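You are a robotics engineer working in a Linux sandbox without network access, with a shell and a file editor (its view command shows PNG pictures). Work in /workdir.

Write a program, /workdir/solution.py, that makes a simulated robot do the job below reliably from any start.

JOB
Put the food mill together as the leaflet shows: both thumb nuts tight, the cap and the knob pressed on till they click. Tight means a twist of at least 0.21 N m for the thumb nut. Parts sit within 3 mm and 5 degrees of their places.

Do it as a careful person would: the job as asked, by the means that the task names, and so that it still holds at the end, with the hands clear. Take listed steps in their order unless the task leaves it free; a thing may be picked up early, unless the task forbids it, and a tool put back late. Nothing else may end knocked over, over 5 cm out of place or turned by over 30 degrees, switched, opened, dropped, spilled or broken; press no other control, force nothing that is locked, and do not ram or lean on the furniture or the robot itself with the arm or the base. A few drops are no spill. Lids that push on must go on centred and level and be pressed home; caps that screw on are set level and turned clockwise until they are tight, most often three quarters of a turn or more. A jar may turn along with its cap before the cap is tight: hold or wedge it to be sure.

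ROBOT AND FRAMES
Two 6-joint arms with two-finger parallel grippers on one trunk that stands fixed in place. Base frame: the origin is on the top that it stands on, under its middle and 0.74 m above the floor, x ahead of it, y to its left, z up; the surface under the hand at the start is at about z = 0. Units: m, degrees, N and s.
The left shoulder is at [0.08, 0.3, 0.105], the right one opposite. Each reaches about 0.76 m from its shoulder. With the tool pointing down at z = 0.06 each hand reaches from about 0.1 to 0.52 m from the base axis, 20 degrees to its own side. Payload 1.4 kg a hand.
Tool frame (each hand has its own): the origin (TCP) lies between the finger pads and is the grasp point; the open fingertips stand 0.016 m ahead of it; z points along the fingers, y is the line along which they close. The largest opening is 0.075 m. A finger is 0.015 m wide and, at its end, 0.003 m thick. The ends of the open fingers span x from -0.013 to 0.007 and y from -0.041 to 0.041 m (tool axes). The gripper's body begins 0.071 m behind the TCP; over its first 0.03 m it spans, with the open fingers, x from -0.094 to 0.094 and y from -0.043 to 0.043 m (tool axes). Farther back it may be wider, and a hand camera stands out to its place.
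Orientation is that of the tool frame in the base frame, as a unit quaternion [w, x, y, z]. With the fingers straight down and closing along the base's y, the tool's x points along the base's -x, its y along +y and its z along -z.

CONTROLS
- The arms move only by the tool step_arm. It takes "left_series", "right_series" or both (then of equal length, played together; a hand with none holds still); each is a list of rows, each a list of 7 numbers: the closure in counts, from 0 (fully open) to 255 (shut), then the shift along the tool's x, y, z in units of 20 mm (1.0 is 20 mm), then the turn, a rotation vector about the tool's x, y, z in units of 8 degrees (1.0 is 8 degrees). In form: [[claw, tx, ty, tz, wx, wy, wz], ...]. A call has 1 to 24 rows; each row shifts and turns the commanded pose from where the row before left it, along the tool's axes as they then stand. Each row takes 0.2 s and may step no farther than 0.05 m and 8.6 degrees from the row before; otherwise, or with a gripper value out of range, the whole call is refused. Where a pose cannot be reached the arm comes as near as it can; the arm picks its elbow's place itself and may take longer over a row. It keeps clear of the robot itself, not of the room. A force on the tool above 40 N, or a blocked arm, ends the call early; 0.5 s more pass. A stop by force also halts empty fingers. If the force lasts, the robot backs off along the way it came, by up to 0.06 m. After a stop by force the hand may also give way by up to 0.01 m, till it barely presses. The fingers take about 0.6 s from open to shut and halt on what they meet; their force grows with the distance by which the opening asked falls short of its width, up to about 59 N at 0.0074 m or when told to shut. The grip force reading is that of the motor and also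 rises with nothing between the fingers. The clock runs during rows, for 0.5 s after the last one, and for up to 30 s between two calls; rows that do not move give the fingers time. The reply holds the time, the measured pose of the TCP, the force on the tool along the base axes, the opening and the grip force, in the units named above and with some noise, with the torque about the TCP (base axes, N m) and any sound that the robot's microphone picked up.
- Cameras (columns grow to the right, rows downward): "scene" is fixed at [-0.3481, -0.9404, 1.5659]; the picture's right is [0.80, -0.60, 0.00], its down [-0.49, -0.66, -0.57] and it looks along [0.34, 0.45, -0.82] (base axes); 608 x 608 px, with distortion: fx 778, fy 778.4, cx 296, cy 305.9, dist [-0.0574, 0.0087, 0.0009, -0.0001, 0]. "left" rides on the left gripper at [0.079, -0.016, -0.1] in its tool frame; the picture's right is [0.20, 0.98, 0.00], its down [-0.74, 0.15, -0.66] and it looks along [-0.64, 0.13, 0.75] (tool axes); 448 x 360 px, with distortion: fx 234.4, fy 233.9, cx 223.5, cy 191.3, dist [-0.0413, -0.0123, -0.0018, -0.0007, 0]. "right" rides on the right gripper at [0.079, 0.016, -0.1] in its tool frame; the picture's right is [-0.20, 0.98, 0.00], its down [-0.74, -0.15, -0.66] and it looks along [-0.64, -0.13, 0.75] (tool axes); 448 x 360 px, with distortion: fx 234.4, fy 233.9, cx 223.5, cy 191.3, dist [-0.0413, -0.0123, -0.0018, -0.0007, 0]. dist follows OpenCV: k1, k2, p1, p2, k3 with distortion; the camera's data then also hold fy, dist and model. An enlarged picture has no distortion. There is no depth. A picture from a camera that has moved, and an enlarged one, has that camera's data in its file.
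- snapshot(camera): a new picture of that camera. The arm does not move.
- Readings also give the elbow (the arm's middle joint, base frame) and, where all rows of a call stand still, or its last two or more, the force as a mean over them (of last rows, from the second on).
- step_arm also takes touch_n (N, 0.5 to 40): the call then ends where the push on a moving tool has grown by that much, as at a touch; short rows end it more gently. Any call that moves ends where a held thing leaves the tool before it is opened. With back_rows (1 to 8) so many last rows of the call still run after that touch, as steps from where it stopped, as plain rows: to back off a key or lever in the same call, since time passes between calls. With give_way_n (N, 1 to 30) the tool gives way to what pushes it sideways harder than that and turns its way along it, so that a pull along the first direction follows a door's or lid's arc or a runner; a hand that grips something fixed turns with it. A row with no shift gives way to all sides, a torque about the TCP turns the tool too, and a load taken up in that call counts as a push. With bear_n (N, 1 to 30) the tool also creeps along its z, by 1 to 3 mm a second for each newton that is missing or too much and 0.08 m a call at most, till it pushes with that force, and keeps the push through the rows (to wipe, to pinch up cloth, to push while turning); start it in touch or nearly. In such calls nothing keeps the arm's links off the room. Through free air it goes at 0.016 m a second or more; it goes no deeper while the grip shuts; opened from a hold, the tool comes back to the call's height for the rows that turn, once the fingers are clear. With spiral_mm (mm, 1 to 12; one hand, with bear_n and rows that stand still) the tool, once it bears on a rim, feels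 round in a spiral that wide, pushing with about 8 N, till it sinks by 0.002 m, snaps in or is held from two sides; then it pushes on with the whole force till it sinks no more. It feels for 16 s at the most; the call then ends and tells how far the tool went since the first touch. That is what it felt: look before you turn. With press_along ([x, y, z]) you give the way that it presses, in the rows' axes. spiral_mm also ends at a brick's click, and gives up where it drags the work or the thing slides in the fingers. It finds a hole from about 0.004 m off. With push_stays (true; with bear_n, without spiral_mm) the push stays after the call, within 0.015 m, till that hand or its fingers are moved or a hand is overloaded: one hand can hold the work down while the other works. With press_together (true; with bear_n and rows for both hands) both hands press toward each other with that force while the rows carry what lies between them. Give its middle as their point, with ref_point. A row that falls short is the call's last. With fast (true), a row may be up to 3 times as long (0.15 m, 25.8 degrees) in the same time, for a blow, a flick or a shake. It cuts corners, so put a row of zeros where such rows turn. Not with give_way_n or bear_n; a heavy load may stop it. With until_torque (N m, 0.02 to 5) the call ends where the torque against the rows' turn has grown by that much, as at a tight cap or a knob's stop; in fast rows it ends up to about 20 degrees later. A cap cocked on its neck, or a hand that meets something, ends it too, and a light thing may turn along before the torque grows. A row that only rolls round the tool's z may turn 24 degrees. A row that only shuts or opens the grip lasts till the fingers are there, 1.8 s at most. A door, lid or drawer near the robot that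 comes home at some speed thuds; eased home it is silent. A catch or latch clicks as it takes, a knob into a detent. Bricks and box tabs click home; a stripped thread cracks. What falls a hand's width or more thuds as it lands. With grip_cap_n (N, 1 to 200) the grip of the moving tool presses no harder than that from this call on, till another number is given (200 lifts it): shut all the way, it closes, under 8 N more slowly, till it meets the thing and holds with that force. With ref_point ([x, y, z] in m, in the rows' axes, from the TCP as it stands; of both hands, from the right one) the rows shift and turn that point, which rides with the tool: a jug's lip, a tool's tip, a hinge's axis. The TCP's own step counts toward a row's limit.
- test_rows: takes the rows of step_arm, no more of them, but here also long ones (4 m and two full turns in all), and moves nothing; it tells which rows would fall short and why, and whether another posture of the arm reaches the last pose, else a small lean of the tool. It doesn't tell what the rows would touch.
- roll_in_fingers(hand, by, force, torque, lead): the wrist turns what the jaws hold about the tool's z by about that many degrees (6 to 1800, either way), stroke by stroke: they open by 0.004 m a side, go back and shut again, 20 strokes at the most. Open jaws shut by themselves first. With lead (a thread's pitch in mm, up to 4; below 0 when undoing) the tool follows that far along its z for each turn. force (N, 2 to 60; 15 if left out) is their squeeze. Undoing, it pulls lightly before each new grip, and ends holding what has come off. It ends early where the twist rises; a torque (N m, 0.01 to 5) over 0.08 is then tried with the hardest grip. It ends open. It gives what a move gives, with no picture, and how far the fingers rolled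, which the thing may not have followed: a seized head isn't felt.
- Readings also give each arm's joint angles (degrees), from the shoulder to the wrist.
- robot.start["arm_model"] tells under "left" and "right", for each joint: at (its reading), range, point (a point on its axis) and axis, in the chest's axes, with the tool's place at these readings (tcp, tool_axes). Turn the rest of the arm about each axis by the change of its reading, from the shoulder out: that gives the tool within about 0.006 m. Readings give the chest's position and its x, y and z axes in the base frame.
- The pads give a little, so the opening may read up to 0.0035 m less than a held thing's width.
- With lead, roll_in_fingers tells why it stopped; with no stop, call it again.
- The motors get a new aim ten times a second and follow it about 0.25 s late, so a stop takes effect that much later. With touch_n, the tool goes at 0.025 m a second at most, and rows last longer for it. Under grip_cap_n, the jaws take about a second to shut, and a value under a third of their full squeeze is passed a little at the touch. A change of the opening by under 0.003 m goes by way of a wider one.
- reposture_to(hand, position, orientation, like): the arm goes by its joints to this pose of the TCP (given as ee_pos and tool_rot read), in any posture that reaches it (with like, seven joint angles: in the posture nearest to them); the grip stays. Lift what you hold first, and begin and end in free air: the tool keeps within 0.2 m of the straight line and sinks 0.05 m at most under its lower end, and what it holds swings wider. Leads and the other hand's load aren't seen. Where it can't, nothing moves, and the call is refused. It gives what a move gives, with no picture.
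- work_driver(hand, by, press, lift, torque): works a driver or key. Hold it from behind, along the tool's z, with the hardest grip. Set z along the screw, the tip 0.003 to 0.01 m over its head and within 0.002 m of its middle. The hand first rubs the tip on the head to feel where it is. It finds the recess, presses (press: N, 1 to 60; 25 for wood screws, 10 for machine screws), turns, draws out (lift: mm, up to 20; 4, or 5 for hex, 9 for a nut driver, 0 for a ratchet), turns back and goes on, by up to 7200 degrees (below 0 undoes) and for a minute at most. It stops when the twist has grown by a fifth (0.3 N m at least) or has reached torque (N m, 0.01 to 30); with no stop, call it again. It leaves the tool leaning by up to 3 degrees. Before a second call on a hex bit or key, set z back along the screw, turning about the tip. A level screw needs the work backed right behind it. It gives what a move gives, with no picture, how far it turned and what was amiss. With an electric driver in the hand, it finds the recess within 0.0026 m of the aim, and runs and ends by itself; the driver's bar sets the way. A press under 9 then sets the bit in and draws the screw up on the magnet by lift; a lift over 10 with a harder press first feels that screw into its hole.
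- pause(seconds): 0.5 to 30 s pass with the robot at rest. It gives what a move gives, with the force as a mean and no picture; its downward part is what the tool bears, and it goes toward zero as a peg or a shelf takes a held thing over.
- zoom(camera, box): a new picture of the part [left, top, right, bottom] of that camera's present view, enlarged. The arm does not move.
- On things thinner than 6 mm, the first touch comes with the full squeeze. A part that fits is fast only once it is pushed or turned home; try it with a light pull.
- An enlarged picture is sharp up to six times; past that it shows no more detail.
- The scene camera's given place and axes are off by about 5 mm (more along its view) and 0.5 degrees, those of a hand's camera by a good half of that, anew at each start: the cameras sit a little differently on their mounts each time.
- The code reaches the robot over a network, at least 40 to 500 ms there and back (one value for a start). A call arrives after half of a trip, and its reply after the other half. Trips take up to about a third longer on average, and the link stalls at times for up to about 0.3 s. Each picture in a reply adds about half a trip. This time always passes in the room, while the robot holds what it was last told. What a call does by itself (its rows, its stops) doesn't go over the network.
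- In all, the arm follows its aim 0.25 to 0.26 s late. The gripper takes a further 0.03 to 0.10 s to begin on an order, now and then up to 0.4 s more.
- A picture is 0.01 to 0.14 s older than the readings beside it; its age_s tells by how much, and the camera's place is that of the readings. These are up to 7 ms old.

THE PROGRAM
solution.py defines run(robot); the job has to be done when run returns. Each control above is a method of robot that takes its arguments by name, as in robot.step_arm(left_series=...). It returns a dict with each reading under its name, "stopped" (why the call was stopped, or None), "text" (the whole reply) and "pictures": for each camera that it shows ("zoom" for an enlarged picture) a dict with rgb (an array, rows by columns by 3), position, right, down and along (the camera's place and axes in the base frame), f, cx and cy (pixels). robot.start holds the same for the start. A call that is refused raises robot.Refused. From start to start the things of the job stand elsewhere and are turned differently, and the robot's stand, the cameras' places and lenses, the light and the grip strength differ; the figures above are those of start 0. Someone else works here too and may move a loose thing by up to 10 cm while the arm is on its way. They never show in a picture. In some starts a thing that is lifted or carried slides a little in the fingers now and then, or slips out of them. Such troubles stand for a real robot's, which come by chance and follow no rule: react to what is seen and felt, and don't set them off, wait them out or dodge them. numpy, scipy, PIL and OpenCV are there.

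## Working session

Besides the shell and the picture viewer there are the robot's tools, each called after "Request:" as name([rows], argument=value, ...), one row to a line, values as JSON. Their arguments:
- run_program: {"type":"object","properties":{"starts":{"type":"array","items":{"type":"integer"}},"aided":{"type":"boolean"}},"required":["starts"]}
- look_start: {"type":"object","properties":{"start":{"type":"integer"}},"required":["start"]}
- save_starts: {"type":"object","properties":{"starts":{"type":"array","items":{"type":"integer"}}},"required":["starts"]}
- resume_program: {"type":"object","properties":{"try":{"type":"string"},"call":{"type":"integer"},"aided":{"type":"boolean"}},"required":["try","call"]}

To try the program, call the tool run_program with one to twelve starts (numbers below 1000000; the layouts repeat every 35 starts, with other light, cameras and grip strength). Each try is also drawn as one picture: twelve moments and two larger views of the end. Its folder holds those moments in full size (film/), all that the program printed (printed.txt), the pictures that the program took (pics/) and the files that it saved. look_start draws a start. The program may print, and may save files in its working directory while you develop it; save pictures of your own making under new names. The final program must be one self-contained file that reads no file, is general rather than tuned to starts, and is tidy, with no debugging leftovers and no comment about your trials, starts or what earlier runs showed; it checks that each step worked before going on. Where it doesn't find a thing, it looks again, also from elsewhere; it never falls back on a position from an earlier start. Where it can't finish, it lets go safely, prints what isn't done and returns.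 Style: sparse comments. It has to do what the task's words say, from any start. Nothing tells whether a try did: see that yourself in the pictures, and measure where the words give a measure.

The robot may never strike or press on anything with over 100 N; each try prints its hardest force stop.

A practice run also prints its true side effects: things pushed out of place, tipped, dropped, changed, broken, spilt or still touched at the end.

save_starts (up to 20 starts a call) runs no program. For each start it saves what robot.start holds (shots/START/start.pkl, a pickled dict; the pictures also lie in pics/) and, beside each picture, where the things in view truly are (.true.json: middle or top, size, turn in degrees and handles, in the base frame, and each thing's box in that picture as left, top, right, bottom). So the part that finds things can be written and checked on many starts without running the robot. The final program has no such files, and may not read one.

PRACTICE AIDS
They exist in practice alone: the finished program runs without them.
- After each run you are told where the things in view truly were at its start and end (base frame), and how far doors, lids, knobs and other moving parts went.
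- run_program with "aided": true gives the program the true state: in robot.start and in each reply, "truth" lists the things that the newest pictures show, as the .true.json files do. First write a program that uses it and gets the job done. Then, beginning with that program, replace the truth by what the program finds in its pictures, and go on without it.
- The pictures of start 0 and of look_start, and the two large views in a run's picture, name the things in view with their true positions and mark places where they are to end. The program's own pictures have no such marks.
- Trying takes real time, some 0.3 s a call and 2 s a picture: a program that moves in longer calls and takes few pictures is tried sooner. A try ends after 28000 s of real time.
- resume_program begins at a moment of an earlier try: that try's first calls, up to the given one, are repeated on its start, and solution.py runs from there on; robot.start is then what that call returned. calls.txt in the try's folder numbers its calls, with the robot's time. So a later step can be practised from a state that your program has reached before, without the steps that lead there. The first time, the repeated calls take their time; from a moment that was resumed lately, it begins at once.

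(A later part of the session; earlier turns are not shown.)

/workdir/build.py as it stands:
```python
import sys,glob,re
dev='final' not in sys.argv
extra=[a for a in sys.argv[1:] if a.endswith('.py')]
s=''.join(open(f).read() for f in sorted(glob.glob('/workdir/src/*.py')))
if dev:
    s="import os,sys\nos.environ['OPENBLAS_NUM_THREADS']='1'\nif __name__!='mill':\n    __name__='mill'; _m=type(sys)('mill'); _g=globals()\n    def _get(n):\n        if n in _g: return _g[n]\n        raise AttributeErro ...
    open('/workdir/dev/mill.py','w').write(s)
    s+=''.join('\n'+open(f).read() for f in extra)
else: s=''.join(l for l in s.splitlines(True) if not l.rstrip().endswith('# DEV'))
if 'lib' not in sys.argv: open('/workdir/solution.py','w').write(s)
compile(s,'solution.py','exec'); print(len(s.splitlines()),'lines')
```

```bash
cd /workdir && wc -l src/*.py dev/*.py build.py
```

```text
    93 src/10_geo.py
   137 src/20_shapes.py
   267 src/30_vision.py
   208 src/40_arm.py
   130 src/50_space.py
   226 src/60_sight.py
   306 src/70_survey.py
    86 src/80_grips.py
   276 src/85_hands.py
   136 src/90_job.py
    42 dev/ba.py
    40 dev/ex.py
    26 dev/fitfinger.py
    30 dev/fitshape.py
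   106 dev/hooks.py
    51 dev/kin.py
     7 dev/lg.py
  1981 dev/mill.py
    10 dev/off_cal.py
    14 dev/off_search.py
    19 dev/plot.py
    10 dev/run_a.py
    14 dev/run_cal.py
    17 dev/run_self.py
    52 dev/shapes.py
    10 dev/tl.py
   145 dev/vis.py
    11 build.py
  4450 total
```

```bash
cd /workdir && cat src/10_geo.py src/20_shapes.py
```

```text
"""Assembles the food mill.

Known shapes are fitted to the edges in the pictures. That calibrates both arms against the mill's
foot, finds the loose parts, and measures each held part against its seat before it is lowered.
"""
import copy

import cv2
import numpy as np
from scipy.spatial import cKDTree
from scipy.spatial.transform import Rotation

cv2.setNumThreads(1)
MM = 0.001
DEG = np.pi / 180
UP = np.array([0.0, 0.0, 1.0])
norm = np.linalg.norm
rng = np.random.default_rng(0)


class Trouble(Exception):
    """An attempt went wrong; the step may be tried again."""


# ---------------------------------------------------------------- poses (4x4, any leading axes)

def shift(p):
    p = np.asarray(p, float)
    T = np.tile(np.eye(4), p.shape[:-1] + (1, 1))
    T[..., :3, 3] = p
    return T


def turn(axis, angle):
    T = np.tile(np.eye(4), np.shape(angle) + (1, 1))
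    i, j = (axis + 1) % 3, (axis + 2) % 3
    T[..., i, i] = T[..., j, j] = np.cos(angle)
    T[..., j, i], T[..., i, j] = np.sin(angle), -np.sin(angle)
    return T


def rise(height):
    return shift(np.multiply.outer(height, UP))


def pose(R, p):
    T = shift(p)
    T[..., :3, :3] = R
    return T


def inv(T):
    R = np.swapaxes(T[..., :3, :3], -1, -2)
    return pose(R, -(R @ T[..., :3, 3:])[..., 0])


def move(T, P):
    P = np.asarray(P, float)
    if P.ndim == 1:
        return T[..., :3, :3] @ P + T[..., :3, 3]
    return P @ np.swapaxes(T[..., :3, :3], -1, -2) + T[..., None, :3, 3]


def spin(rotvec, pivot=(0, 0, 0)):
    R = Rotation.from_rotvec(rotvec).as_matrix()
    return pose(R, pivot - R @ np.asarray(pivot, float))


def rotvec(T):
    return Rotation.from_matrix(T[..., :3, :3]).as_rotvec()


def unit(v):
    return v / (norm(v, axis=-1, keepdims=True) + 1e-12)


def angle(a, b):
    return np.arccos(np.clip((unit(a) * unit(b)).sum(-1), -1, 1))


def between(A, B, t):
    """Poses on the straight way from A to B."""
    R = Rotation.from_rotvec(np.multiply.outer(t, rotvec(B @ inv(A)))).as_matrix()
    return pose(R @ A[:3, :3], A[:3, 3] + np.multiply.outer(t, B[:3, 3] - A[:3, 3]))


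def each(A, B):
    """All products of a pose from A and one from B."""
    return (A.reshape(-1, 1, 4, 4) @ B.reshape(1, -1, 4, 4)).reshape(-1, 4, 4)


def degrees(*args):
    return np.arange(*args) * DEG


# ---------------------------------------------------------------- shapes (mm; origin under the middle)

class Mesh:
    def __init__(self, *solids):
        starts = np.cumsum([0] + [len(v) for v, _ in solids])
        self.points = np.vstack([v for v, _ in solids]) * MM
        faces = np.vstack([f + s for (_, f), s in zip(solids, starts)])
        a, b, c = self.points[faces.T]
        normals = np.cross(b - a, c - a)
        real = norm(normals, axis=1) > 1e-13
        self.faces, self.normals = faces[real], unit(normals[real])
        self.areas = norm(normals[real], axis=1) / 2
        self.levels = (self.normals * a[real]).sum(1)
        sides = np.sort(np.vstack([self.faces[:, k] for k in ([0, 1], [1, 2], [2, 0])]), axis=1)
        order = np.lexsort(sides.T)
        sides, owner = sides[order], order % len(self.faces)
        twin = np.flatnonzero((sides[1:] == sides[:-1]).all(1))
        self.edges, self.flanks = sides[twin], np.c_[owner[twin], owner[twin + 1]]
        self.sharp = angle(*self.normals[self.flanks.T]) > 38 * DEG
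        self.middle = (self.points.min(0) + self.points.max(0)) / 2
        self.radius = norm(self.points - self.middle, axis=1).max()
        self.samples, self.contours = {}, {}

    def dots(self, step):
        """Points all over the surface, about a step apart."""
        if step not in self.samples:
            dice = np.random.default_rng(0)
            a, b = self.points[self.edges[self.sharp].T]
            k = np.repeat(np.arange(len(a)), np.ceil(3 * norm(a - b, axis=1) / step).astype(int))
            on_edges = a[k] + dice.random((len(k), 1)) * (b - a)[k]
            k = np.repeat(np.arange(len(self.faces)), np.ceil(3 * self.areas / step ** 2).astype(int))
            on_faces = (dice.dirichlet([1, 1, 1], len(k))[..., None] * self.points[self.faces[k]]).sum(1)
            P = np.vstack([self.points, on_edges, on_faces])
            cell = np.round(P / step).astype(np.int64) @ [1 << 40, 1 << 20, 1]
            self.samples[step] = P[np.unique(cell, return_index=True)[1]]
        return self.samples[step]


def loft(*rings, hollow=False):
    m, n = len(rings), len(rings[0])
    V, i = np.vstack(rings), np.arange(n)
    j, F = (i + 1) % n, []
    for k in range(m if hollow else m - 1):
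        a, b = k * n, (k + 1) % m * n
        F += [np.c_[a + i, a + j, b + j], np.c_[a + i, b + j, b + i]]
    if not hollow:
        V = np.vstack([V, np.mean(rings[0], 0), np.mean(rings[-1], 0)])
        F += [np.c_[j, i, [m * n] * n], np.c_[(m - 1) * n + i, (m - 1) * n + j, [m * n + 1] * n]]
    return V, np.vstack(F)


def ring(r, z, n=32, x=0.0):
    a, r = np.arange(n) * 2 * np.pi / n, r * (1 + np.pi ** 2 / (3 * n * n))
    return np.c_[x + r * np.cos(a), r * np.sin(a), [z] * n]


def lathe(*profile, n=32, x=0.0, hollow=False):
    return loft(*[ring(r, z, n, x) for r, z in profile], hollow=hollow)


def rect(x0, x1, y0, y1, z, r=0.0):
    corners = (x1 - r, y1 - r), (x0 + r, y1 - r), (x0 + r, y0 + r), (x1 - r, y0 + r)
    return np.array([[x + r * np.cos(a), y + r * np.sin(a), z] for k, (x, y) in enumerate(corners)
                     for a in (k + np.linspace(0, 1, 5 if r else 1)) * np.pi / 2])


def box(x0, x1, y0, y1, z0, z1, r=0.0):
    return loft(rect(x0, x1, y0, y1, z0, r), rect(x0, x1, y0, y1, z1, r))


def rod(a, b, r, n=10, ends=0.0):
    a, b = np.array(a, float), np.array(b, float)
    z = unit(b - a)
    x = unit(np.cross(z, [0.3, 0.5, 0.8]))
    V, F = lathe((r, -ends), (r, norm(b - a) + ends), n=n)
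    return a + V @ np.array([x, np.cross(z, x), z]), F


def bore(r, z0, z1, x):
    return lathe((r, z0), (r + 0.3, (z0 + z1) / 2), (r, z1 + 0.01), n=16, x=x, hollow=True)


def blade(start):
    return loft(*[move(turn(2, (start + 120 * t) * DEG) @ rise(0.3 + 15.7 * t),
                       [[9, 0, 0], [9, 0, 3.2], [43, 0, 3.2], [43, 0, 0]]) for t in np.linspace(0, 1, 13)])


def jaw(side, width, pad=False):
    """One finger in the tool's frame; pad: only the part whose edges show clearly."""
    levels = [(-61, -95, 5.4, 25.6), (-53, -95, 4.2, 24), (-42, -61, 3.1, 20.6)]
    if pad:
        levels = [(-60.8, -72, 5.4, 25.6), (-48, -62.7, 3.5, 23.1)]
    return loft(*[rect(x, 6.5, *sorted(side * (width / 2 + np.array([inner, outer]))), z)
                  for z, x, inner, outer in levels + [(-10.7, -29.1, 0.9, 7.6), (16, -5.9, 0, 2.8)]])


def gripper(width, side):
    """The whole hand at this opening (mm)."""
    span = max(width / 2 + 27, 46)
    return Mesh(jaw(1, width), jaw(-1, width), box(-95, 7, -span, span, -69, -61), box(-90, 4, -46, 46, -88, -69),
                rod((-44, 0, -88), (-44, 0, -150), 31), rod((-20, 0, -120), (80, -16 * side, -114), 7, 4),
                rod((79, -16 * side, -100), (95, -19 * side, -119), 16, 8))


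ROD_X, ROD_TOP, BOARD_TOP, FOOT_TOP = 102, 154, 16, 28
FOOT_PLATE = box(-124.5, 124.5, -69.5, 69.5, BOARD_TOP, FOOT_TOP, 24)
FOOT_RING = lathe((52.5, FOOT_TOP), (50.5, 33), (48.5, 33), (46.5, FOOT_TOP), (47.5, 23), n=48, hollow=True)
RODS = [lathe((3.9, FOOT_TOP), (3.9, 152), (2.9, ROD_TOP), n=16, x=x) for x in (-ROD_X, ROD_X)]
BOARD = Mesh(box(-408, 408, -88, 218, 0, BOARD_TOP))
FOOT = Mesh(FOOT_PLATE, FOOT_RING, *RODS)
LOBES = 14.4 + 0.52 * np.cos(np.arange(48) * np.pi / 2)

SHAPES = {
    'tube': Mesh(lathe((4.55, 0), (10.86, 0), (10.86, 95), (4.55, 95), hollow=True)),
    'bowl': Mesh(lathe((41.6, 0), (55.9, 12), (62.4, 26), (69.9, 44.7), (68.6, 46), (59.4, 26), (52.9, 13),
                       (42.3, 4), n=48)),
    'hopper': Mesh(lathe((41.9, 0), (49.8, 0), (49.8, 10.6), (81.2, 58.9), (78.5, 59), (48, 10.6), (48, 3.3),
                         (41.9, 3.3), n=48, hollow=True),
                   box(81, 117, -15, 15, 56, 59), box(-117, -81, -15, 15, 56, 59),
                   bore(5, 56, 59, ROD_X), bore(5, 56, 59, -ROD_X)),
    'sieve': Mesh(lathe((47, 0), (47, 2), n=48), lathe((6.1, 2), (6.1, 19.2), (4.2, 23), n=16)),
    'paddle': Mesh(lathe((11.9, 0), (11.9, 24.5), (10.9, 25.5), n=24), lathe((6.4, 25.5), (6.4, 64.2), (5.6, 65), n=20),
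                   box(-4, 4, -4, 4, 65, 76.2), lathe((2.9, 76.2), (2.9, 86), (1.8, 87), n=16), blade(0), blade(180)),
    'bush': Mesh(lathe((7.2, 0), (11.9, 0), (11.9, 27), (7.2, 27), hollow=True)),
    'bridge': Mesh(box(-117, 117, -13.85, 13.85, 0, 10),
                   bore(4.7, 0, 10, ROD_X), bore(4.7, 0, 10, -ROD_X), bore(7.75, 0, 10, 0)),
    'nut': Mesh(loft(ring(4.3, 0, 48), ring(9.56, 0, 48), ring(9.56, 5, 48), ring(LOBES, 5, 48), ring(LOBES, 17, 48),
                     ring(4.3, 18, 48), hollow=True)),
    'crank': Mesh(loft(rect(-4.93, 4.93, -4.93, 4.93, 0, 0.05), rect(-12, 72.3, -12.1, 12.1, 0, 6),
                       rect(-12, 72.3, -12.1, 12.1, 10.9, 6), rect(-4.93, 4.93, -4.93, 4.93, 10.9, 0.05), hollow=True),
                  lathe((4.46, 10.9), (4.46, 29.8), (3.2, 31), n=16, x=62.4)),
    'knob': Mesh(lathe((4.5, 15), (4.5, 0), (10.9, 0), (10.9, 7), (14.4, 16), (14.9, 22), (14.9, 34), (13.7, 38.5),
                       (10.8, 41), (6, 42))),
    'cap': Mesh(lathe((3.25, 9), (3.25, 0), (10.9, 0), (10.9, 13), (10.5, 15), (9.3, 16.4), (7, 17))),
}
```

```bash
cd /workdir && cat src/30_vision.py src/40_arm.py
```

```text
# ---------------------------------------------------------------- fitting shapes to pictures

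class Body:
    def __init__(self, mesh, T, kind=None):
        self.mesh, self.T, self.kind = mesh, T, kind

    @property
    def middle(self):
        return move(self.T, self.mesh.middle)


def camera_pose(picture):
    u, _, v = np.linalg.svd(np.c_[picture['right'], picture['down'], picture['along']])
    return pose(u @ v, picture['position'])


class View:
    """An undistorted picture, its camera's pose T, and the robot's own parts that may stand in the way."""

    def __init__(self, picture):
        self.rgb, self.f = np.asarray(picture['rgb']), picture['f']
        self.centre = np.array([picture['cx'], picture['cy']])
        self.K = np.array([[self.f, 0, self.centre[0]], [0, self.f, self.centre[1]], [0, 0, 1]])
        if picture.get('dist') is not None:
            lens = self.K.copy()
            lens[1, 1] = picture['fy']
            self.rgb = cv2.undistort(self.rgb, lens, np.asarray(picture['dist']), None, self.K)
        self.size = np.array(self.rgb.shape[1::-1])
        self.T = camera_pose(picture)
        self.riders, self.screens, self.arm, self.q, self.maps = [], [], None, None, {}

    def pixel(self, P):
        return self.centre + self.f * P[..., :2] / np.maximum(P[..., 2:], MM)

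    def project(self, P):
        return self.pixel(move(inv(self.T), P))

    def shows(self, u, rim=3):
        return ((u > rim) & (u < self.size - 1 - rim)).all(-1)

    def obstacles(self, bodies):
        """Meshes with their poses in the camera's frame."""
        back = inv(self.T)
        return self.riders + [(b.mesh, back @ b.T) for b in self.screens + list(bodies)]

    def mask(self, obstacles):
        out = np.zeros(self.rgb.shape[:2], np.uint8)
        for mesh, M in obstacles:
            P = move(M, mesh.points)[mesh.faces[mesh.normals @ inv(M)[:3, 3] > mesh.levels]]
            for corners in np.round(self.pixel(P[P[..., 2].min(1) > 0.01]) * 8).astype(np.int32):
                cv2.fillConvexPoly(out, corners, 1, shift=3)
        return out

    def on_level(self, z):
        """The homography from (x, y) at this height to pixels."""
        M = inv(self.T)[:3]
        return self.K @ np.c_[M[:, :2], M[:, 2] * z + M[:, 3]]


def hidden(P, mesh, M, slack):
    """Which of these points, in the camera's frame, lie behind the mesh."""
    out, rays = np.zeros(len(P), bool), unit(P)
    middle = move(M, mesh.middle)
    near = np.flatnonzero(middle @ middle - (rays @ middle) ** 2 < mesh.radius ** 2)
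    front = mesh.faces[mesh.normals @ inv(M)[:3, 3] - mesh.levels > 1e-6] if len(near) else []
    if len(front):
        a, b, c = move(M, mesh.points)[front.T]
        sides = np.cross([b, c, a], [c, a, b])
        sides = (sides / (sides[0] * a).sum(1)[:, None]).astype(np.float32)
        a, b, c = sides @ (P[near] - slack * rays[near]).T.astype(np.float32)
        out[near] = ((np.minimum(np.minimum(a, b), c) >= -1e-6) & (a + b + c > 1)).any(0)
    return out


class Outline:
    """Samples along the edges that a body should show in a view."""

    def __init__(self, view, body, others=(), count=240):
        self.view, self.body = view, body
        mesh, M = body.mesh, inv(view.T) @ body.T
        front = (mesh.normals @ inv(M)[:3, 3] > mesh.levels)[mesh.flanks]
        rim = front[:, 0] != front[:, 1]
        shown = np.flatnonzero(rim | (mesh.sharp & front[:, 0]))
        a, b = move(M, mesh.points)[mesh.edges[shown].T]
        length = np.minimum(norm(view.pixel(a) - view.pixel(b), axis=1), 700) * (np.maximum(a, b)[:, 2] > 0.03)
        ends = np.cumsum(length)
        at = np.arange(1, ends[-1], max(2.5, ends[-1] / (8 * count)))
        k = np.searchsorted(ends, at)
        P = b[k] + ((ends[k] - at) / length[k])[:, None] * (a - b)[k]
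        keep = np.flatnonzero((P[:, 2] > 0.03) & view.shows(view.pixel(P)))
        if len(keep) > count:
            keep = keep[np.linspace(0, len(keep) - 1, count).astype(int)]
        keep = keep[~hidden(P[keep], mesh, M, 0.4 * MM)]
        whole = len(keep)
        for other, N in view.obstacles(o for o in others if o is not body):
            if len(keep):
                keep = keep[~hidden(P[keep], other, N, 1.5 * MM)]
        self.share = len(keep) / max(whole, 1)
        P, k = P[keep], k[keep]
        self.points, self.u, self.rim = move(inv(M), P), view.pixel(P), rim[shown][k]
        self.ways, self.along = unit(b - a)[k] @ M[:3, :3], unit(view.pixel(P + 1e-3 * (b - a)[k]) - self.u)
        self.across = self.along[:, ::-1] * [1, -1]
        self.fine = view.f * MM / np.median(P[:, 2]) if len(P) else 1.0      # pixels per mm

    def __len__(self):
        return len(self.u)

    def seek(self, reach, image):
        """Notes the strongest colour steps across each sample."""
        offsets = np.arange(-int(reach) - 3, int(reach) + 4)
        line = self.u[:, None] + offsets[:, None] * self.across[:, None]
        profile = sum(cv2.remap(image, (line + side * self.along[:, None]).astype(np.float32), None, cv2.INTER_LINEAR,
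                                borderMode=cv2.BORDER_REPLICATE).astype(np.float32) for side in (-1.3, 0, 1.3))
        profile = profile.reshape(len(self), len(offsets), -1)
        step = norm(2 * (profile[:, 3:-1] - profile[:, 1:-3]) + (profile[:, 4:] - profile[:, :-4]) / 2, axis=2) / 18
        left, mid, right = step[:, :-2], step[:, 1:-1], step[:, 2:]
        peaks = np.where((mid >= left) & (mid > right) & (mid > 2.2), mid, 0)
        best = np.arange(len(self))[:, None], np.argsort(-peaks, axis=1)[:, :4]
        exact = offsets[3:-3] + (left - right) / 2 / np.minimum(left - 2 * mid + right, -1e-6)
        strength = peaks[best]
        self.found = np.where(strength > 0, exact[best], 1e3)
        self.trust = np.minimum(strength / 10, 1) * np.sqrt(strength / (strength[:, :1] + 1e-9))

    def misfit(self, scale):
        """Each sample's distance to its likeliest edge, its weight, and its slope over a twist of the body."""
        view, W = self.view, move(self.body.T, self.points)
        P = move(inv(view.T), W)
        gaps = self.found - ((view.pixel(P) - self.u) * self.across).sum(1)[:, None]
        weights = self.trust / (1 + (gaps / scale) ** 2) ** 2
        best = np.arange(len(P)), weights.argmax(1)
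        slope = view.f / P[:, 2:] * np.c_[self.across, -(self.across * P[:, :2]).sum(1) / P[:, 2]] @ view.T[:3, :3].T
        return gaps[best], weights[best], np.c_[slope, np.cross(W, slope)]

    def agreement(self):
        slack = max(1.5, 0.45 * self.fine)
        gaps, weights, _ = self.misfit(slack)
        return np.minimum(3 * weights, 1) * (abs(gaps) < slack)


class Freedom:
    """Unknowns that move views or bodies. Each member has a basis from the unknowns to its twist in the base frame."""

    def __init__(self, bases, spread, x=None):
        self.bases, self.spread = bases, np.asarray(spread, float)
        self.x = np.zeros(len(self.spread)) if x is None else x.copy()


def loose(members, pivot, slide, tilt, axes=np.eye(3)):
    """Lets the members move as one, by about so many mm along and degrees about the axes."""
    basis = np.block([[axes, np.cross(pivot, axes.T).T], [np.zeros((3, 3)), axes]])
    spread = np.r_[np.broadcast_to(slide, 3) * MM, np.broadcast_to(tilt, 3) * DEG]
    return Freedom({member: basis for member in members}, spread)


def align(pairs, freedoms, reaches, others=(), paint=None, count=240, pixels=False):
    """Moves what is free till the bodies' outlines lie on the views' edges. reaches: in mm, or in pixels."""
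    ends = np.cumsum([0] + [len(f.x) for f in freedoms])
    bases = {}
    for f, a, b in zip(freedoms, ends, ends[1:]):
        for member, basis in f.bases.items():
            bases.setdefault(member, np.zeros((6, ends[-1])))[:, a:b] = basis
    x, prior = np.concatenate([f.x for f in freedoms]), np.concatenate([f.spread for f in freedoms]) ** -2
    for reach in reaches:
        outlines = [o for o in (Outline(view, body, others, count) for view, body in pairs) if len(o) > 3]
        for o in outlines:
            o.reach = reach if pixels else max(reach * o.fine, 3)
            o.seek(o.reach, paint(o.view, o.body) if paint else o.view.rgb)
        for share in (0.7, 0.5, 0.35, 0.25):
            H, g = np.diag(prior), -prior * x
            for o in outlines:
                scale = max(share * o.reach, 0.9)
                gaps, weights, J = o.misfit(scale)
                B = np.zeros((6, len(x))) + bases.get(o.body, 0) - bases.get(o.view, 0)
                Jw = J.T * weights / scale ** 2
                H, g = H + B.T @ (Jw @ J) @ B, g + B.T @ (Jw @ gaps)
            step = np.linalg.solve(H, g)
            x += step
            for member, basis in bases.items():
                twist, at = basis @ step, member.T[:3, 3]
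                member.T = shift(twist[:3] + np.cross(twist[3:], at)) @ spin(twist[3:], at) @ member.T
    for f, a, b in zip(freedoms, ends, ends[1:]):
        f.x = x[a:b]
    return outlines


def agreement(outlines):
    return np.concatenate([o.agreement() for o in outlines]).mean() if outlines else 0.0


def edge_maps(view, coarse):
    """Edge strength in eight directions, in the picture shrunk by this factor."""
    if coarse not in view.maps:
        image = cv2.GaussianBlur(view.rgb.astype(np.float32), (0, 0), 0.5 * coarse + 0.3)
        image = cv2.resize(image, None, fx=1 / coarse, fy=1 / coarse)
        gx, gy = cv2.Sobel(image, -1, 1, 0, scale=1 / 8), cv2.Sobel(image, -1, 0, 1, scale=1 / 8)
        xx, xy, yy = (gx * gx).sum(2), (gx * gy).sum(2), (gy * gy).sum(2)
        steep, way = np.sqrt(xx + yy), np.arctan2(2 * xy, xx - yy) / 2
        strength = 255 * steep / (steep + 3) * steep / (cv2.dilate(steep, np.ones((3, 3))) + 1e-3)
        maps = [np.uint8(strength * np.cos(way - k * np.pi / 8) ** 6) for k in range(8)]
        view.maps[coarse] = np.array([np.maximum(m, cv2.dilate(m, np.ones((3, 3))) // 4 * 3) for m in maps])
    return view.maps[coarse]


SIDES = unit(np.c_[turn(2, np.arange(240) * 2.39996)[:, :2, 0], np.tan(np.arcsin(np.linspace(-0.995, 0.995, 240)))])


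def contour(mesh, side):
    """Points on the edges that the mesh shows to this side, and the edges' directions."""
    if side not in mesh.contours:
        eye = mesh.middle + 0.25 * SIDES[side]
        front = (mesh.normals @ eye > mesh.levels)[mesh.flanks]
        a, b = mesh.points[mesh.edges[(front[:, 0] != front[:, 1]) | (mesh.sharp & front[:, 0])].T]
        length = norm(np.cross(b - a, SIDES[side]), axis=1)
        at = np.linspace(0.003, 0.997, 160) * length.sum()
        k = np.searchsorted(np.cumsum(length), at)
        P = b[k] + ((np.cumsum(length)[k] - at) / length[k])[:, None] * (a - b)[k]
        keep = np.flatnonzero(~hidden(P - eye, mesh, shift(-eye), 0.4 * MM))
        keep = keep[np.linspace(0, len(keep) - 1, 48).astype(int)]
        mesh.contours[side] = P[keep], unit(b - a)[k[keep]]
    return mesh.contours[side]


def tally(view, P, ways, shifts, grain, covered=None):
    """For each set of edge points (base frame) and each shift: how much of it lies on edges, to about this grain."""
    middle = P[0].mean(0)
    coarse = int(np.clip(np.round(grain * view.f / norm(view.T[:3, 3] - middle) / 1.3), 1, 8))
    maps = edge_maps(view, coarse)
    if covered is not None:
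        maps = np.where(cv2.resize(np.uint8(covered), maps.shape[:0:-1], interpolation=cv2.INTER_NEAREST), np.uint8(50), maps)
    u = view.project(P)
    along = view.project(P + MM * ways) - u
    ways = np.round(np.arctan2(along[..., 0], -along[..., 1]) * 8 / np.pi).astype(np.int32) % 8
    steps = np.round((view.project(middle + shifts) - view.project(middle)) / coarse).astype(np.int32).clip(-99, 99)
    rim = 2 * abs(steps).max() + 2
    maps = np.pad(maps, ((0, 0), (rim, rim), (rim, rim)), constant_values=50)
    _, rows, columns = maps.shape
    u = np.clip(np.round((u + 0.5) / coarse - 0.5) + rim, rim // 2, [columns - rim // 2 - 1, rows - rim // 2 - 1]).astype(np.int32)
    at, steps = (ways * rows + u[..., 1]) * columns + u[..., 0], steps[:, 1] * columns + steps[:, 0]
    total = np.zeros((len(P), len(steps)), np.uint16)
    for point in at.T:
        total += maps.take(point[:, None] + steps)
    return total / np.float32(255 * at.shape[1])


def votes(view, mesh, poses, shifts, grain, covered=None):
    """The tally for a mesh in each of these poses."""
    sides, which = np.unique(((move(inv(poses), view.T[:3, 3]) - mesh.middle) @ SIDES.T).argmax(1), return_inverse=True)
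    P, ways = np.swapaxes([contour(mesh, side) for side in sides], 0, 1)[:, which]
    return tally(view, move(poses, P), move(poses, P + ways) - move(poses, P), shifts, grain, covered)


def support(outlines, motions, shifts, grain):
    """The tally over these outlines, for each motion and shift of their bodies."""
    total = np.zeros((len(motions), len(shifts)))
    for o in outlines:
        if len(o) > 5:
            poses = motions @ o.body.T
            total += len(o) * tally(o.view, move(poses, o.points), o.ways @ np.swapaxes(poses[:, :3, :3], 1, 2), shifts, grain)
    return total / max(sum(map(len, outlines)), 1)


def lattice(reach, step, heights=(0,)):
    """Shifts within a disc, at each of these heights."""
    line = np.arange(-round(reach / step), round(reach / step) + 1) * step
    return np.array([[x, y, z] for x in line for y in line for z in heights if np.hypot(x, y) < reach + step / 2])


# ---------------------------------------------------------------- arms

LOW = np.array([-148, -88, 2, -88, -88, -118]) * DEG
HIGH = np.array([148, 118, 175, 88, 88, 118]) * DEG
BAND = np.array([0.3, 0.45, 0.5, 0.5, 0.4, 0.4]) * DEG      # by how much friction makes the joints trail
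DOWN = turn(1, np.pi)
ZEROED = np.array([0, 25, 76, 79, 0, 0]) * DEG              # the posture in which the read position is about right
DOUBT = np.r_[np.array([0.7, 0.9, 1.1, 2, 2, 2.7]) * DEG, [3.5 * MM] * 3]
OPENING = 0.075
# Links as rods (mm): the frame that carries one, its ends, its radius.
LIMBS = [(0, (0, 0, -105), (0, 0, -45), 40), (0, (15, -12, -5), (15, 12, -5), 42), (1, (0, 0, 0), (0, 0, 264), 34),
         (2, (0, 0, 0), (45, 0, 50), 48), (2, (45, 0, 55), (245, 0, 60), 34), (3, (48, 0, -74), (-8, 0, -74), 36),
         (3, (0, 0, 0), (0, 0, -40), 38)]
MAST = [((0, 0, -20), (0, 0, 15), 48), ((0, 0, 15), (-5, 0, 65), 38), ((0, 0, 50), (-135, 0, 520), 22)]
LINKS = [Mesh(*[rod(a, b, r, ends=r / 2) for frame, a, b, r in LIMBS if frame == k]) for k in range(4)]


def to_segment(P, a, b):
    t = np.clip(((P - a) * (b - a)).sum(-1) / ((b - a) ** 2).sum(-1), 0, 1)
    return norm(P - a - t[..., None] * (b - a), axis=-1)


class Arm:
    """One arm. q are its true joint angles: the readings plus the calibrated offsets."""

    def __init__(self, robot, name, report):
        self.robot, self.name, self.report = robot, name, report
        self.side = 1 if name == 'left' else -1
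        start = robot.start
        joints = start['arm_model'][name]['point']
        self.base = np.round(np.add(start['chest position'], [*joints[0][:2], joints[1][2]]), 3)
        self.errors, self.offset, self.drift = np.zeros(9), np.zeros(6), np.zeros(3)
        self.claw, self.hands, self.parked = 0, {}, np.array([self.side * 25, -38, 112, 80, 0, 0]) * DEG
        self.read(start)
        self.aim, self.adrift = self.reading.copy(), True
        self.given_lens = inv(self.chain(self.reading)[-1]) @ camera_pose(start['pictures'][name])
        self.lens = self.given_lens.copy()

    def chain(self, q):
        """The frames of column, upper arm, forearm, wrist and tool."""
        column = shift(self.base + self.drift) @ turn(2, q[..., 0])
        upper = column @ shift([0.02, 0, 0]) @ turn(1, q[..., 1])
        fore = upper @ rise(0.264) @ turn(1, q[..., 2] - np.pi / 2)
        wrist = fore @ shift([0.245, 0, 0.06]) @ turn(1, q[..., 3] - np.pi / 2)
        tool = wrist @ rise(-0.074) @ turn(0, -q[..., 4]) @ turn(2, -q[..., 5]) @ shift([-0.044, 0, -0.1663]) @ DOWN
        return column, upper, fore, wrist, tool

    def tool(self, q=None):
        return self.chain(self.q if q is None else q)[-1]

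    def solve(self, T):
        """Joint angles for tool poses; NaN where out of reach."""
        x, y, z = np.moveaxis(move(T, [-0.044, 0, -0.1663]) - self.base - self.drift, -1, 0)
        swing = np.arctan2(y, x)
        M = turn(2, -swing) @ T @ DOWN
        pitch = np.arctan2(M[..., 0, 2], M[..., 2, 2])
        u, v, fore = np.hypot(x, y) - 0.02 + 0.074 * np.sin(pitch), z + 0.074 * np.cos(pitch), np.hypot(0.245, 0.06)
        cosine = (u * u + v * v - 0.264 ** 2 - fore ** 2) / (2 * 0.264 * fore)
        bend = np.arccos(np.where(abs(cosine) < 1, cosine, np.nan))
        shoulder = np.arctan2(u, v) - np.arctan2(fore * np.sin(bend), 0.264 + fore * np.cos(bend))
        elbow = bend + np.arctan2(0.06, 0.245)
        return np.stack([swing, shoulder, elbow, pitch + np.pi - shoulder - elbow,
                         np.arcsin(np.clip(M[..., 1, 2], -1, 1)), np.arctan2(-M[..., 1, 0], M[..., 1, 1])], -1)

    def leeway(self, q):
        """Degrees to the nearest joint limit."""
        q = q - self.offset
        return np.nan_to_num(np.minimum(q - LOW, HIGH - q).min(-1) / DEG, nan=-90)

    def lean(self, T, pivots, most, hinges=None):
        """Joint angles for tool poses that lean outward about the pivots as little as they must, and that lean."""
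        axes = np.cross(unit((T[:, :3, 3] - self.base) * [1, 1, 0]), UP)
        if hinges is not None:
            axes = hinges * np.where((hinges * axes).sum(1) < 0, -1, 1)[:, None]
        q, leans, k = np.full((len(T), 6), np.nan), np.full(len(T), np.inf), np.arange(len(T))
        for lean in np.arange(0, most + 0.1, 2 if len(T) > 60 else 0.5):
            if len(k):
                R = Rotation.from_rotvec(lean * DEG * axes[k]).as_matrix()
                found = self.solve(shift(pivots[k]) @ pose(R, 0 * pivots[k]) @ shift(-pivots[k]) @ T[k])
                good = self.leeway(found) > 0.8
                q[k[good]], leans[k[good]], k = found[good], lean, k[~good]
        return q, leans

    def sway(self, q):
        """The twist that each of the arm's errors gives the tool."""
        nudges = 1e-5 * np.eye(6)
        steps = self.tool(q + nudges) @ inv(self.tool(q))
        back = (self.tool(ZEROED + nudges) - self.tool(ZEROED))[:, :3, 3]
        return np.c_[np.c_[steps[:, :3, 3] - back, rotvec(steps)].T / 1e-5, np.eye(6, 3)]

    def correct(self, errors):
        """errors: the joints' offsets, and the tool's shift in the zeroed posture."""
        self.errors, self.offset = errors, errors[:6]
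        self.drift = errors[6:] - (self.tool(ZEROED + self.offset) - self.tool(ZEROED))[:3, 3]

    def hand(self, width=None):
        mm = int(round((self.width if width is None else width) / MM))
        if mm not in self.hands:
            self.hands[mm] = gripper(mm, self.side)
        return self.hands[mm]

    def bodies(self):
        return [Body(mesh, T) for mesh, T in zip(LINKS + [self.hand()], self.chain(self.q))]

    def limbs(self, q):
        frames = self.chain(q)
        return [(move(frames[k], np.multiply(a, MM)), move(frames[k], np.multiply(b, MM)), r * MM) for k, a, b, r in LIMBS]

    def balls(self, q):
        """Spheres that cover the hand: centres and radii."""
        spots = np.array([[87, -17 * self.side, -110, 21], [40, -8 * self.side, -116, 12], [-44, 0, -115, 36],
                          [-44, 0, -166, 40], [-15, 35, -68, 32], [-15, -35, -68, 32], [-72, 35, -70, 32],
                          [-72, -35, -70, 32], [-15, 32, -28, 26], [-15, -32, -28, 26], [0, 28, 4, 14],
                          [0, -28, 4, 14]]) * MM
        return move(self.tool(q), spots[:, :3]), spots[:, 3]

    @property
    def q(self):
        return self.reading + self.offset

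    def read(self, reply):
        name, sign = self.name, -self.side
        j = reply[name + '_joint angles']
        q = np.array([sign * j[0], j[1], j[3], j[4], sign * (j[5] - 90), sign * j[6]]) * DEG
        self.reading = self.solve(pose(self.chain(q)[-1][:3, :3], reply[name + '_ee_pos'] + self.drift))
        if not abs(self.reading - q).max() < DEG:
            self.reading = q
        self.width = max(reply[name + '_gripper_width'], 0.0)
        self.force, self.moment = np.array(reply[name + '_ft_force']), np.array(reply[name + '_moment'])

    def call(self, control, **args):
        reply = getattr(self.robot, control)(**args)
        self.report(reply)
        return reply

    def series(self, aims):
        poses = self.chain(np.vstack([self.aim, aims]))[-1]
        steps = inv(poses[:-1]) @ poses[1:]
        rows = np.c_[steps[:, :3, 3] / 0.02, rotvec(steps) / (8 * DEG)].tolist()
        return {self.name + '_series': [[self.claw, *row] for row in rows]}

    def allows(self, path):
        """Whether the robot's own guard lets the arm through these postures."""
        try:
            return 'short' not in self.robot.test_rows(**self.series(path - self.offset))['text']
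        except self.robot.Refused:
            return True

    def send(self, aims, **options):
        """Plays joint aims (as read) as rows."""
        for first in range(0, len(aims), 24):
            reply = self.call('step_arm', **self.series(aims[first:first + 24]), **options)
            self.aim = aims[first:first + 24][-1]
            if reply['stopped'] or 'bear_n' in options or 'out of reach' in reply['text']:
                self.aim, self.adrift = self.reading.copy(), True
                break
        return reply

    def glide(self, path, pace=1.0, **options):
        """Goes from where the arm is through these joint angles, leading each joint by its friction."""
        corners = np.vstack([self.q, path])
        at = np.linspace(0, len(corners) - 1, 8 * len(corners) + 40)
        dense = np.transpose([np.interp(at, range(len(corners)), joint) for joint in corners.T])
        poses = self.tool(dense)
        effort = np.max([norm(np.diff(poses[:, :3, 3], axis=0), axis=1) / 0.04, abs(np.diff(dense, axis=0)).max(1) / (7 * DEG),
                         norm(rotvec(inv(poses[:-1]) @ poses[1:]), axis=1) / (6.8 * DEG)], axis=0)
        done = np.r_[0, np.cumsum(effort + 1e-9)]
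        count = int(np.ceil(done[-1] / pace))
        strides = np.r_[0.2, 0.55, np.ones(count - 1), 0.6, 0.3, 0.1] if count > 1 else np.ones(2)
        marks = np.cumsum(strides) / strides.sum() * done[-1]
        last, lead, aims = self.reading, self.aim - self.reading, []
        for q in np.transpose([np.interp(marks, done, joint) for joint in dense.T]) - self.offset:
            lead = np.clip(lead + 2.0 * (q - last), np.minimum(lead, -BAND), np.maximum(lead, BAND))
            lead = lead if count < 2 else (lead + np.clip(lead, -BAND, BAND)) / 2
            aims.append(np.clip(q + lead, LOW + 0.2 * DEG, HIGH - 0.2 * DEG))
            last = q
        return self.send(np.array(aims), **options)

    def straight(self, T, pace=0.3, **options):
        path = self.solve(between(self.tool(), T, np.linspace(0, 1, 9)[1:]))
        if np.isnan(path).any():
            raise Trouble('a pose is out of reach')
        return self.glide(path, pace, **options)

    def settle(self, T, points=((0, 0, 0),), sideways=0.8 * MM, height=1.5 * MM, tries=6):
        """Corrects till these points of the tool are as near to their places as asked."""
        for attempt in range(tries + 1):
            off = move(T, points) - move(self.tool(), points)
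            error = norm(off[:, :2], axis=1).max()
            if attempt == tries or error < sideways * (1 + 0.12 * attempt) and abs(off[:, 2]).max() < height:
                return error
            self.straight(T)

    def anchor(self):
        """In free air: makes the robot's commanded pose known again."""
        if self.adrift:
            q, sign = np.clip(self.reading, LOW + DEG, HIGH - DEG), -self.side
            T, j = self.chain(q)[-1], q / DEG
            self.call('reposture_to', hand=self.name, position=(T[:3, 3] - self.drift).tolist(),
                      orientation=np.roll(Rotation.from_matrix(T[:3, :3]).as_quat(), 1).tolist(),
                      like=[sign * j[0], j[1], 0.0, j[2], j[3], sign * j[4] + 90, sign * j[5]])
            self.aim, self.adrift = q, False

    def grip(self, width, **options):
        self.claw = int(round(255 * (1 - np.clip(width / OPENING, 0, 1))))
        return self.send(np.array([self.aim] * 2), **options)
```

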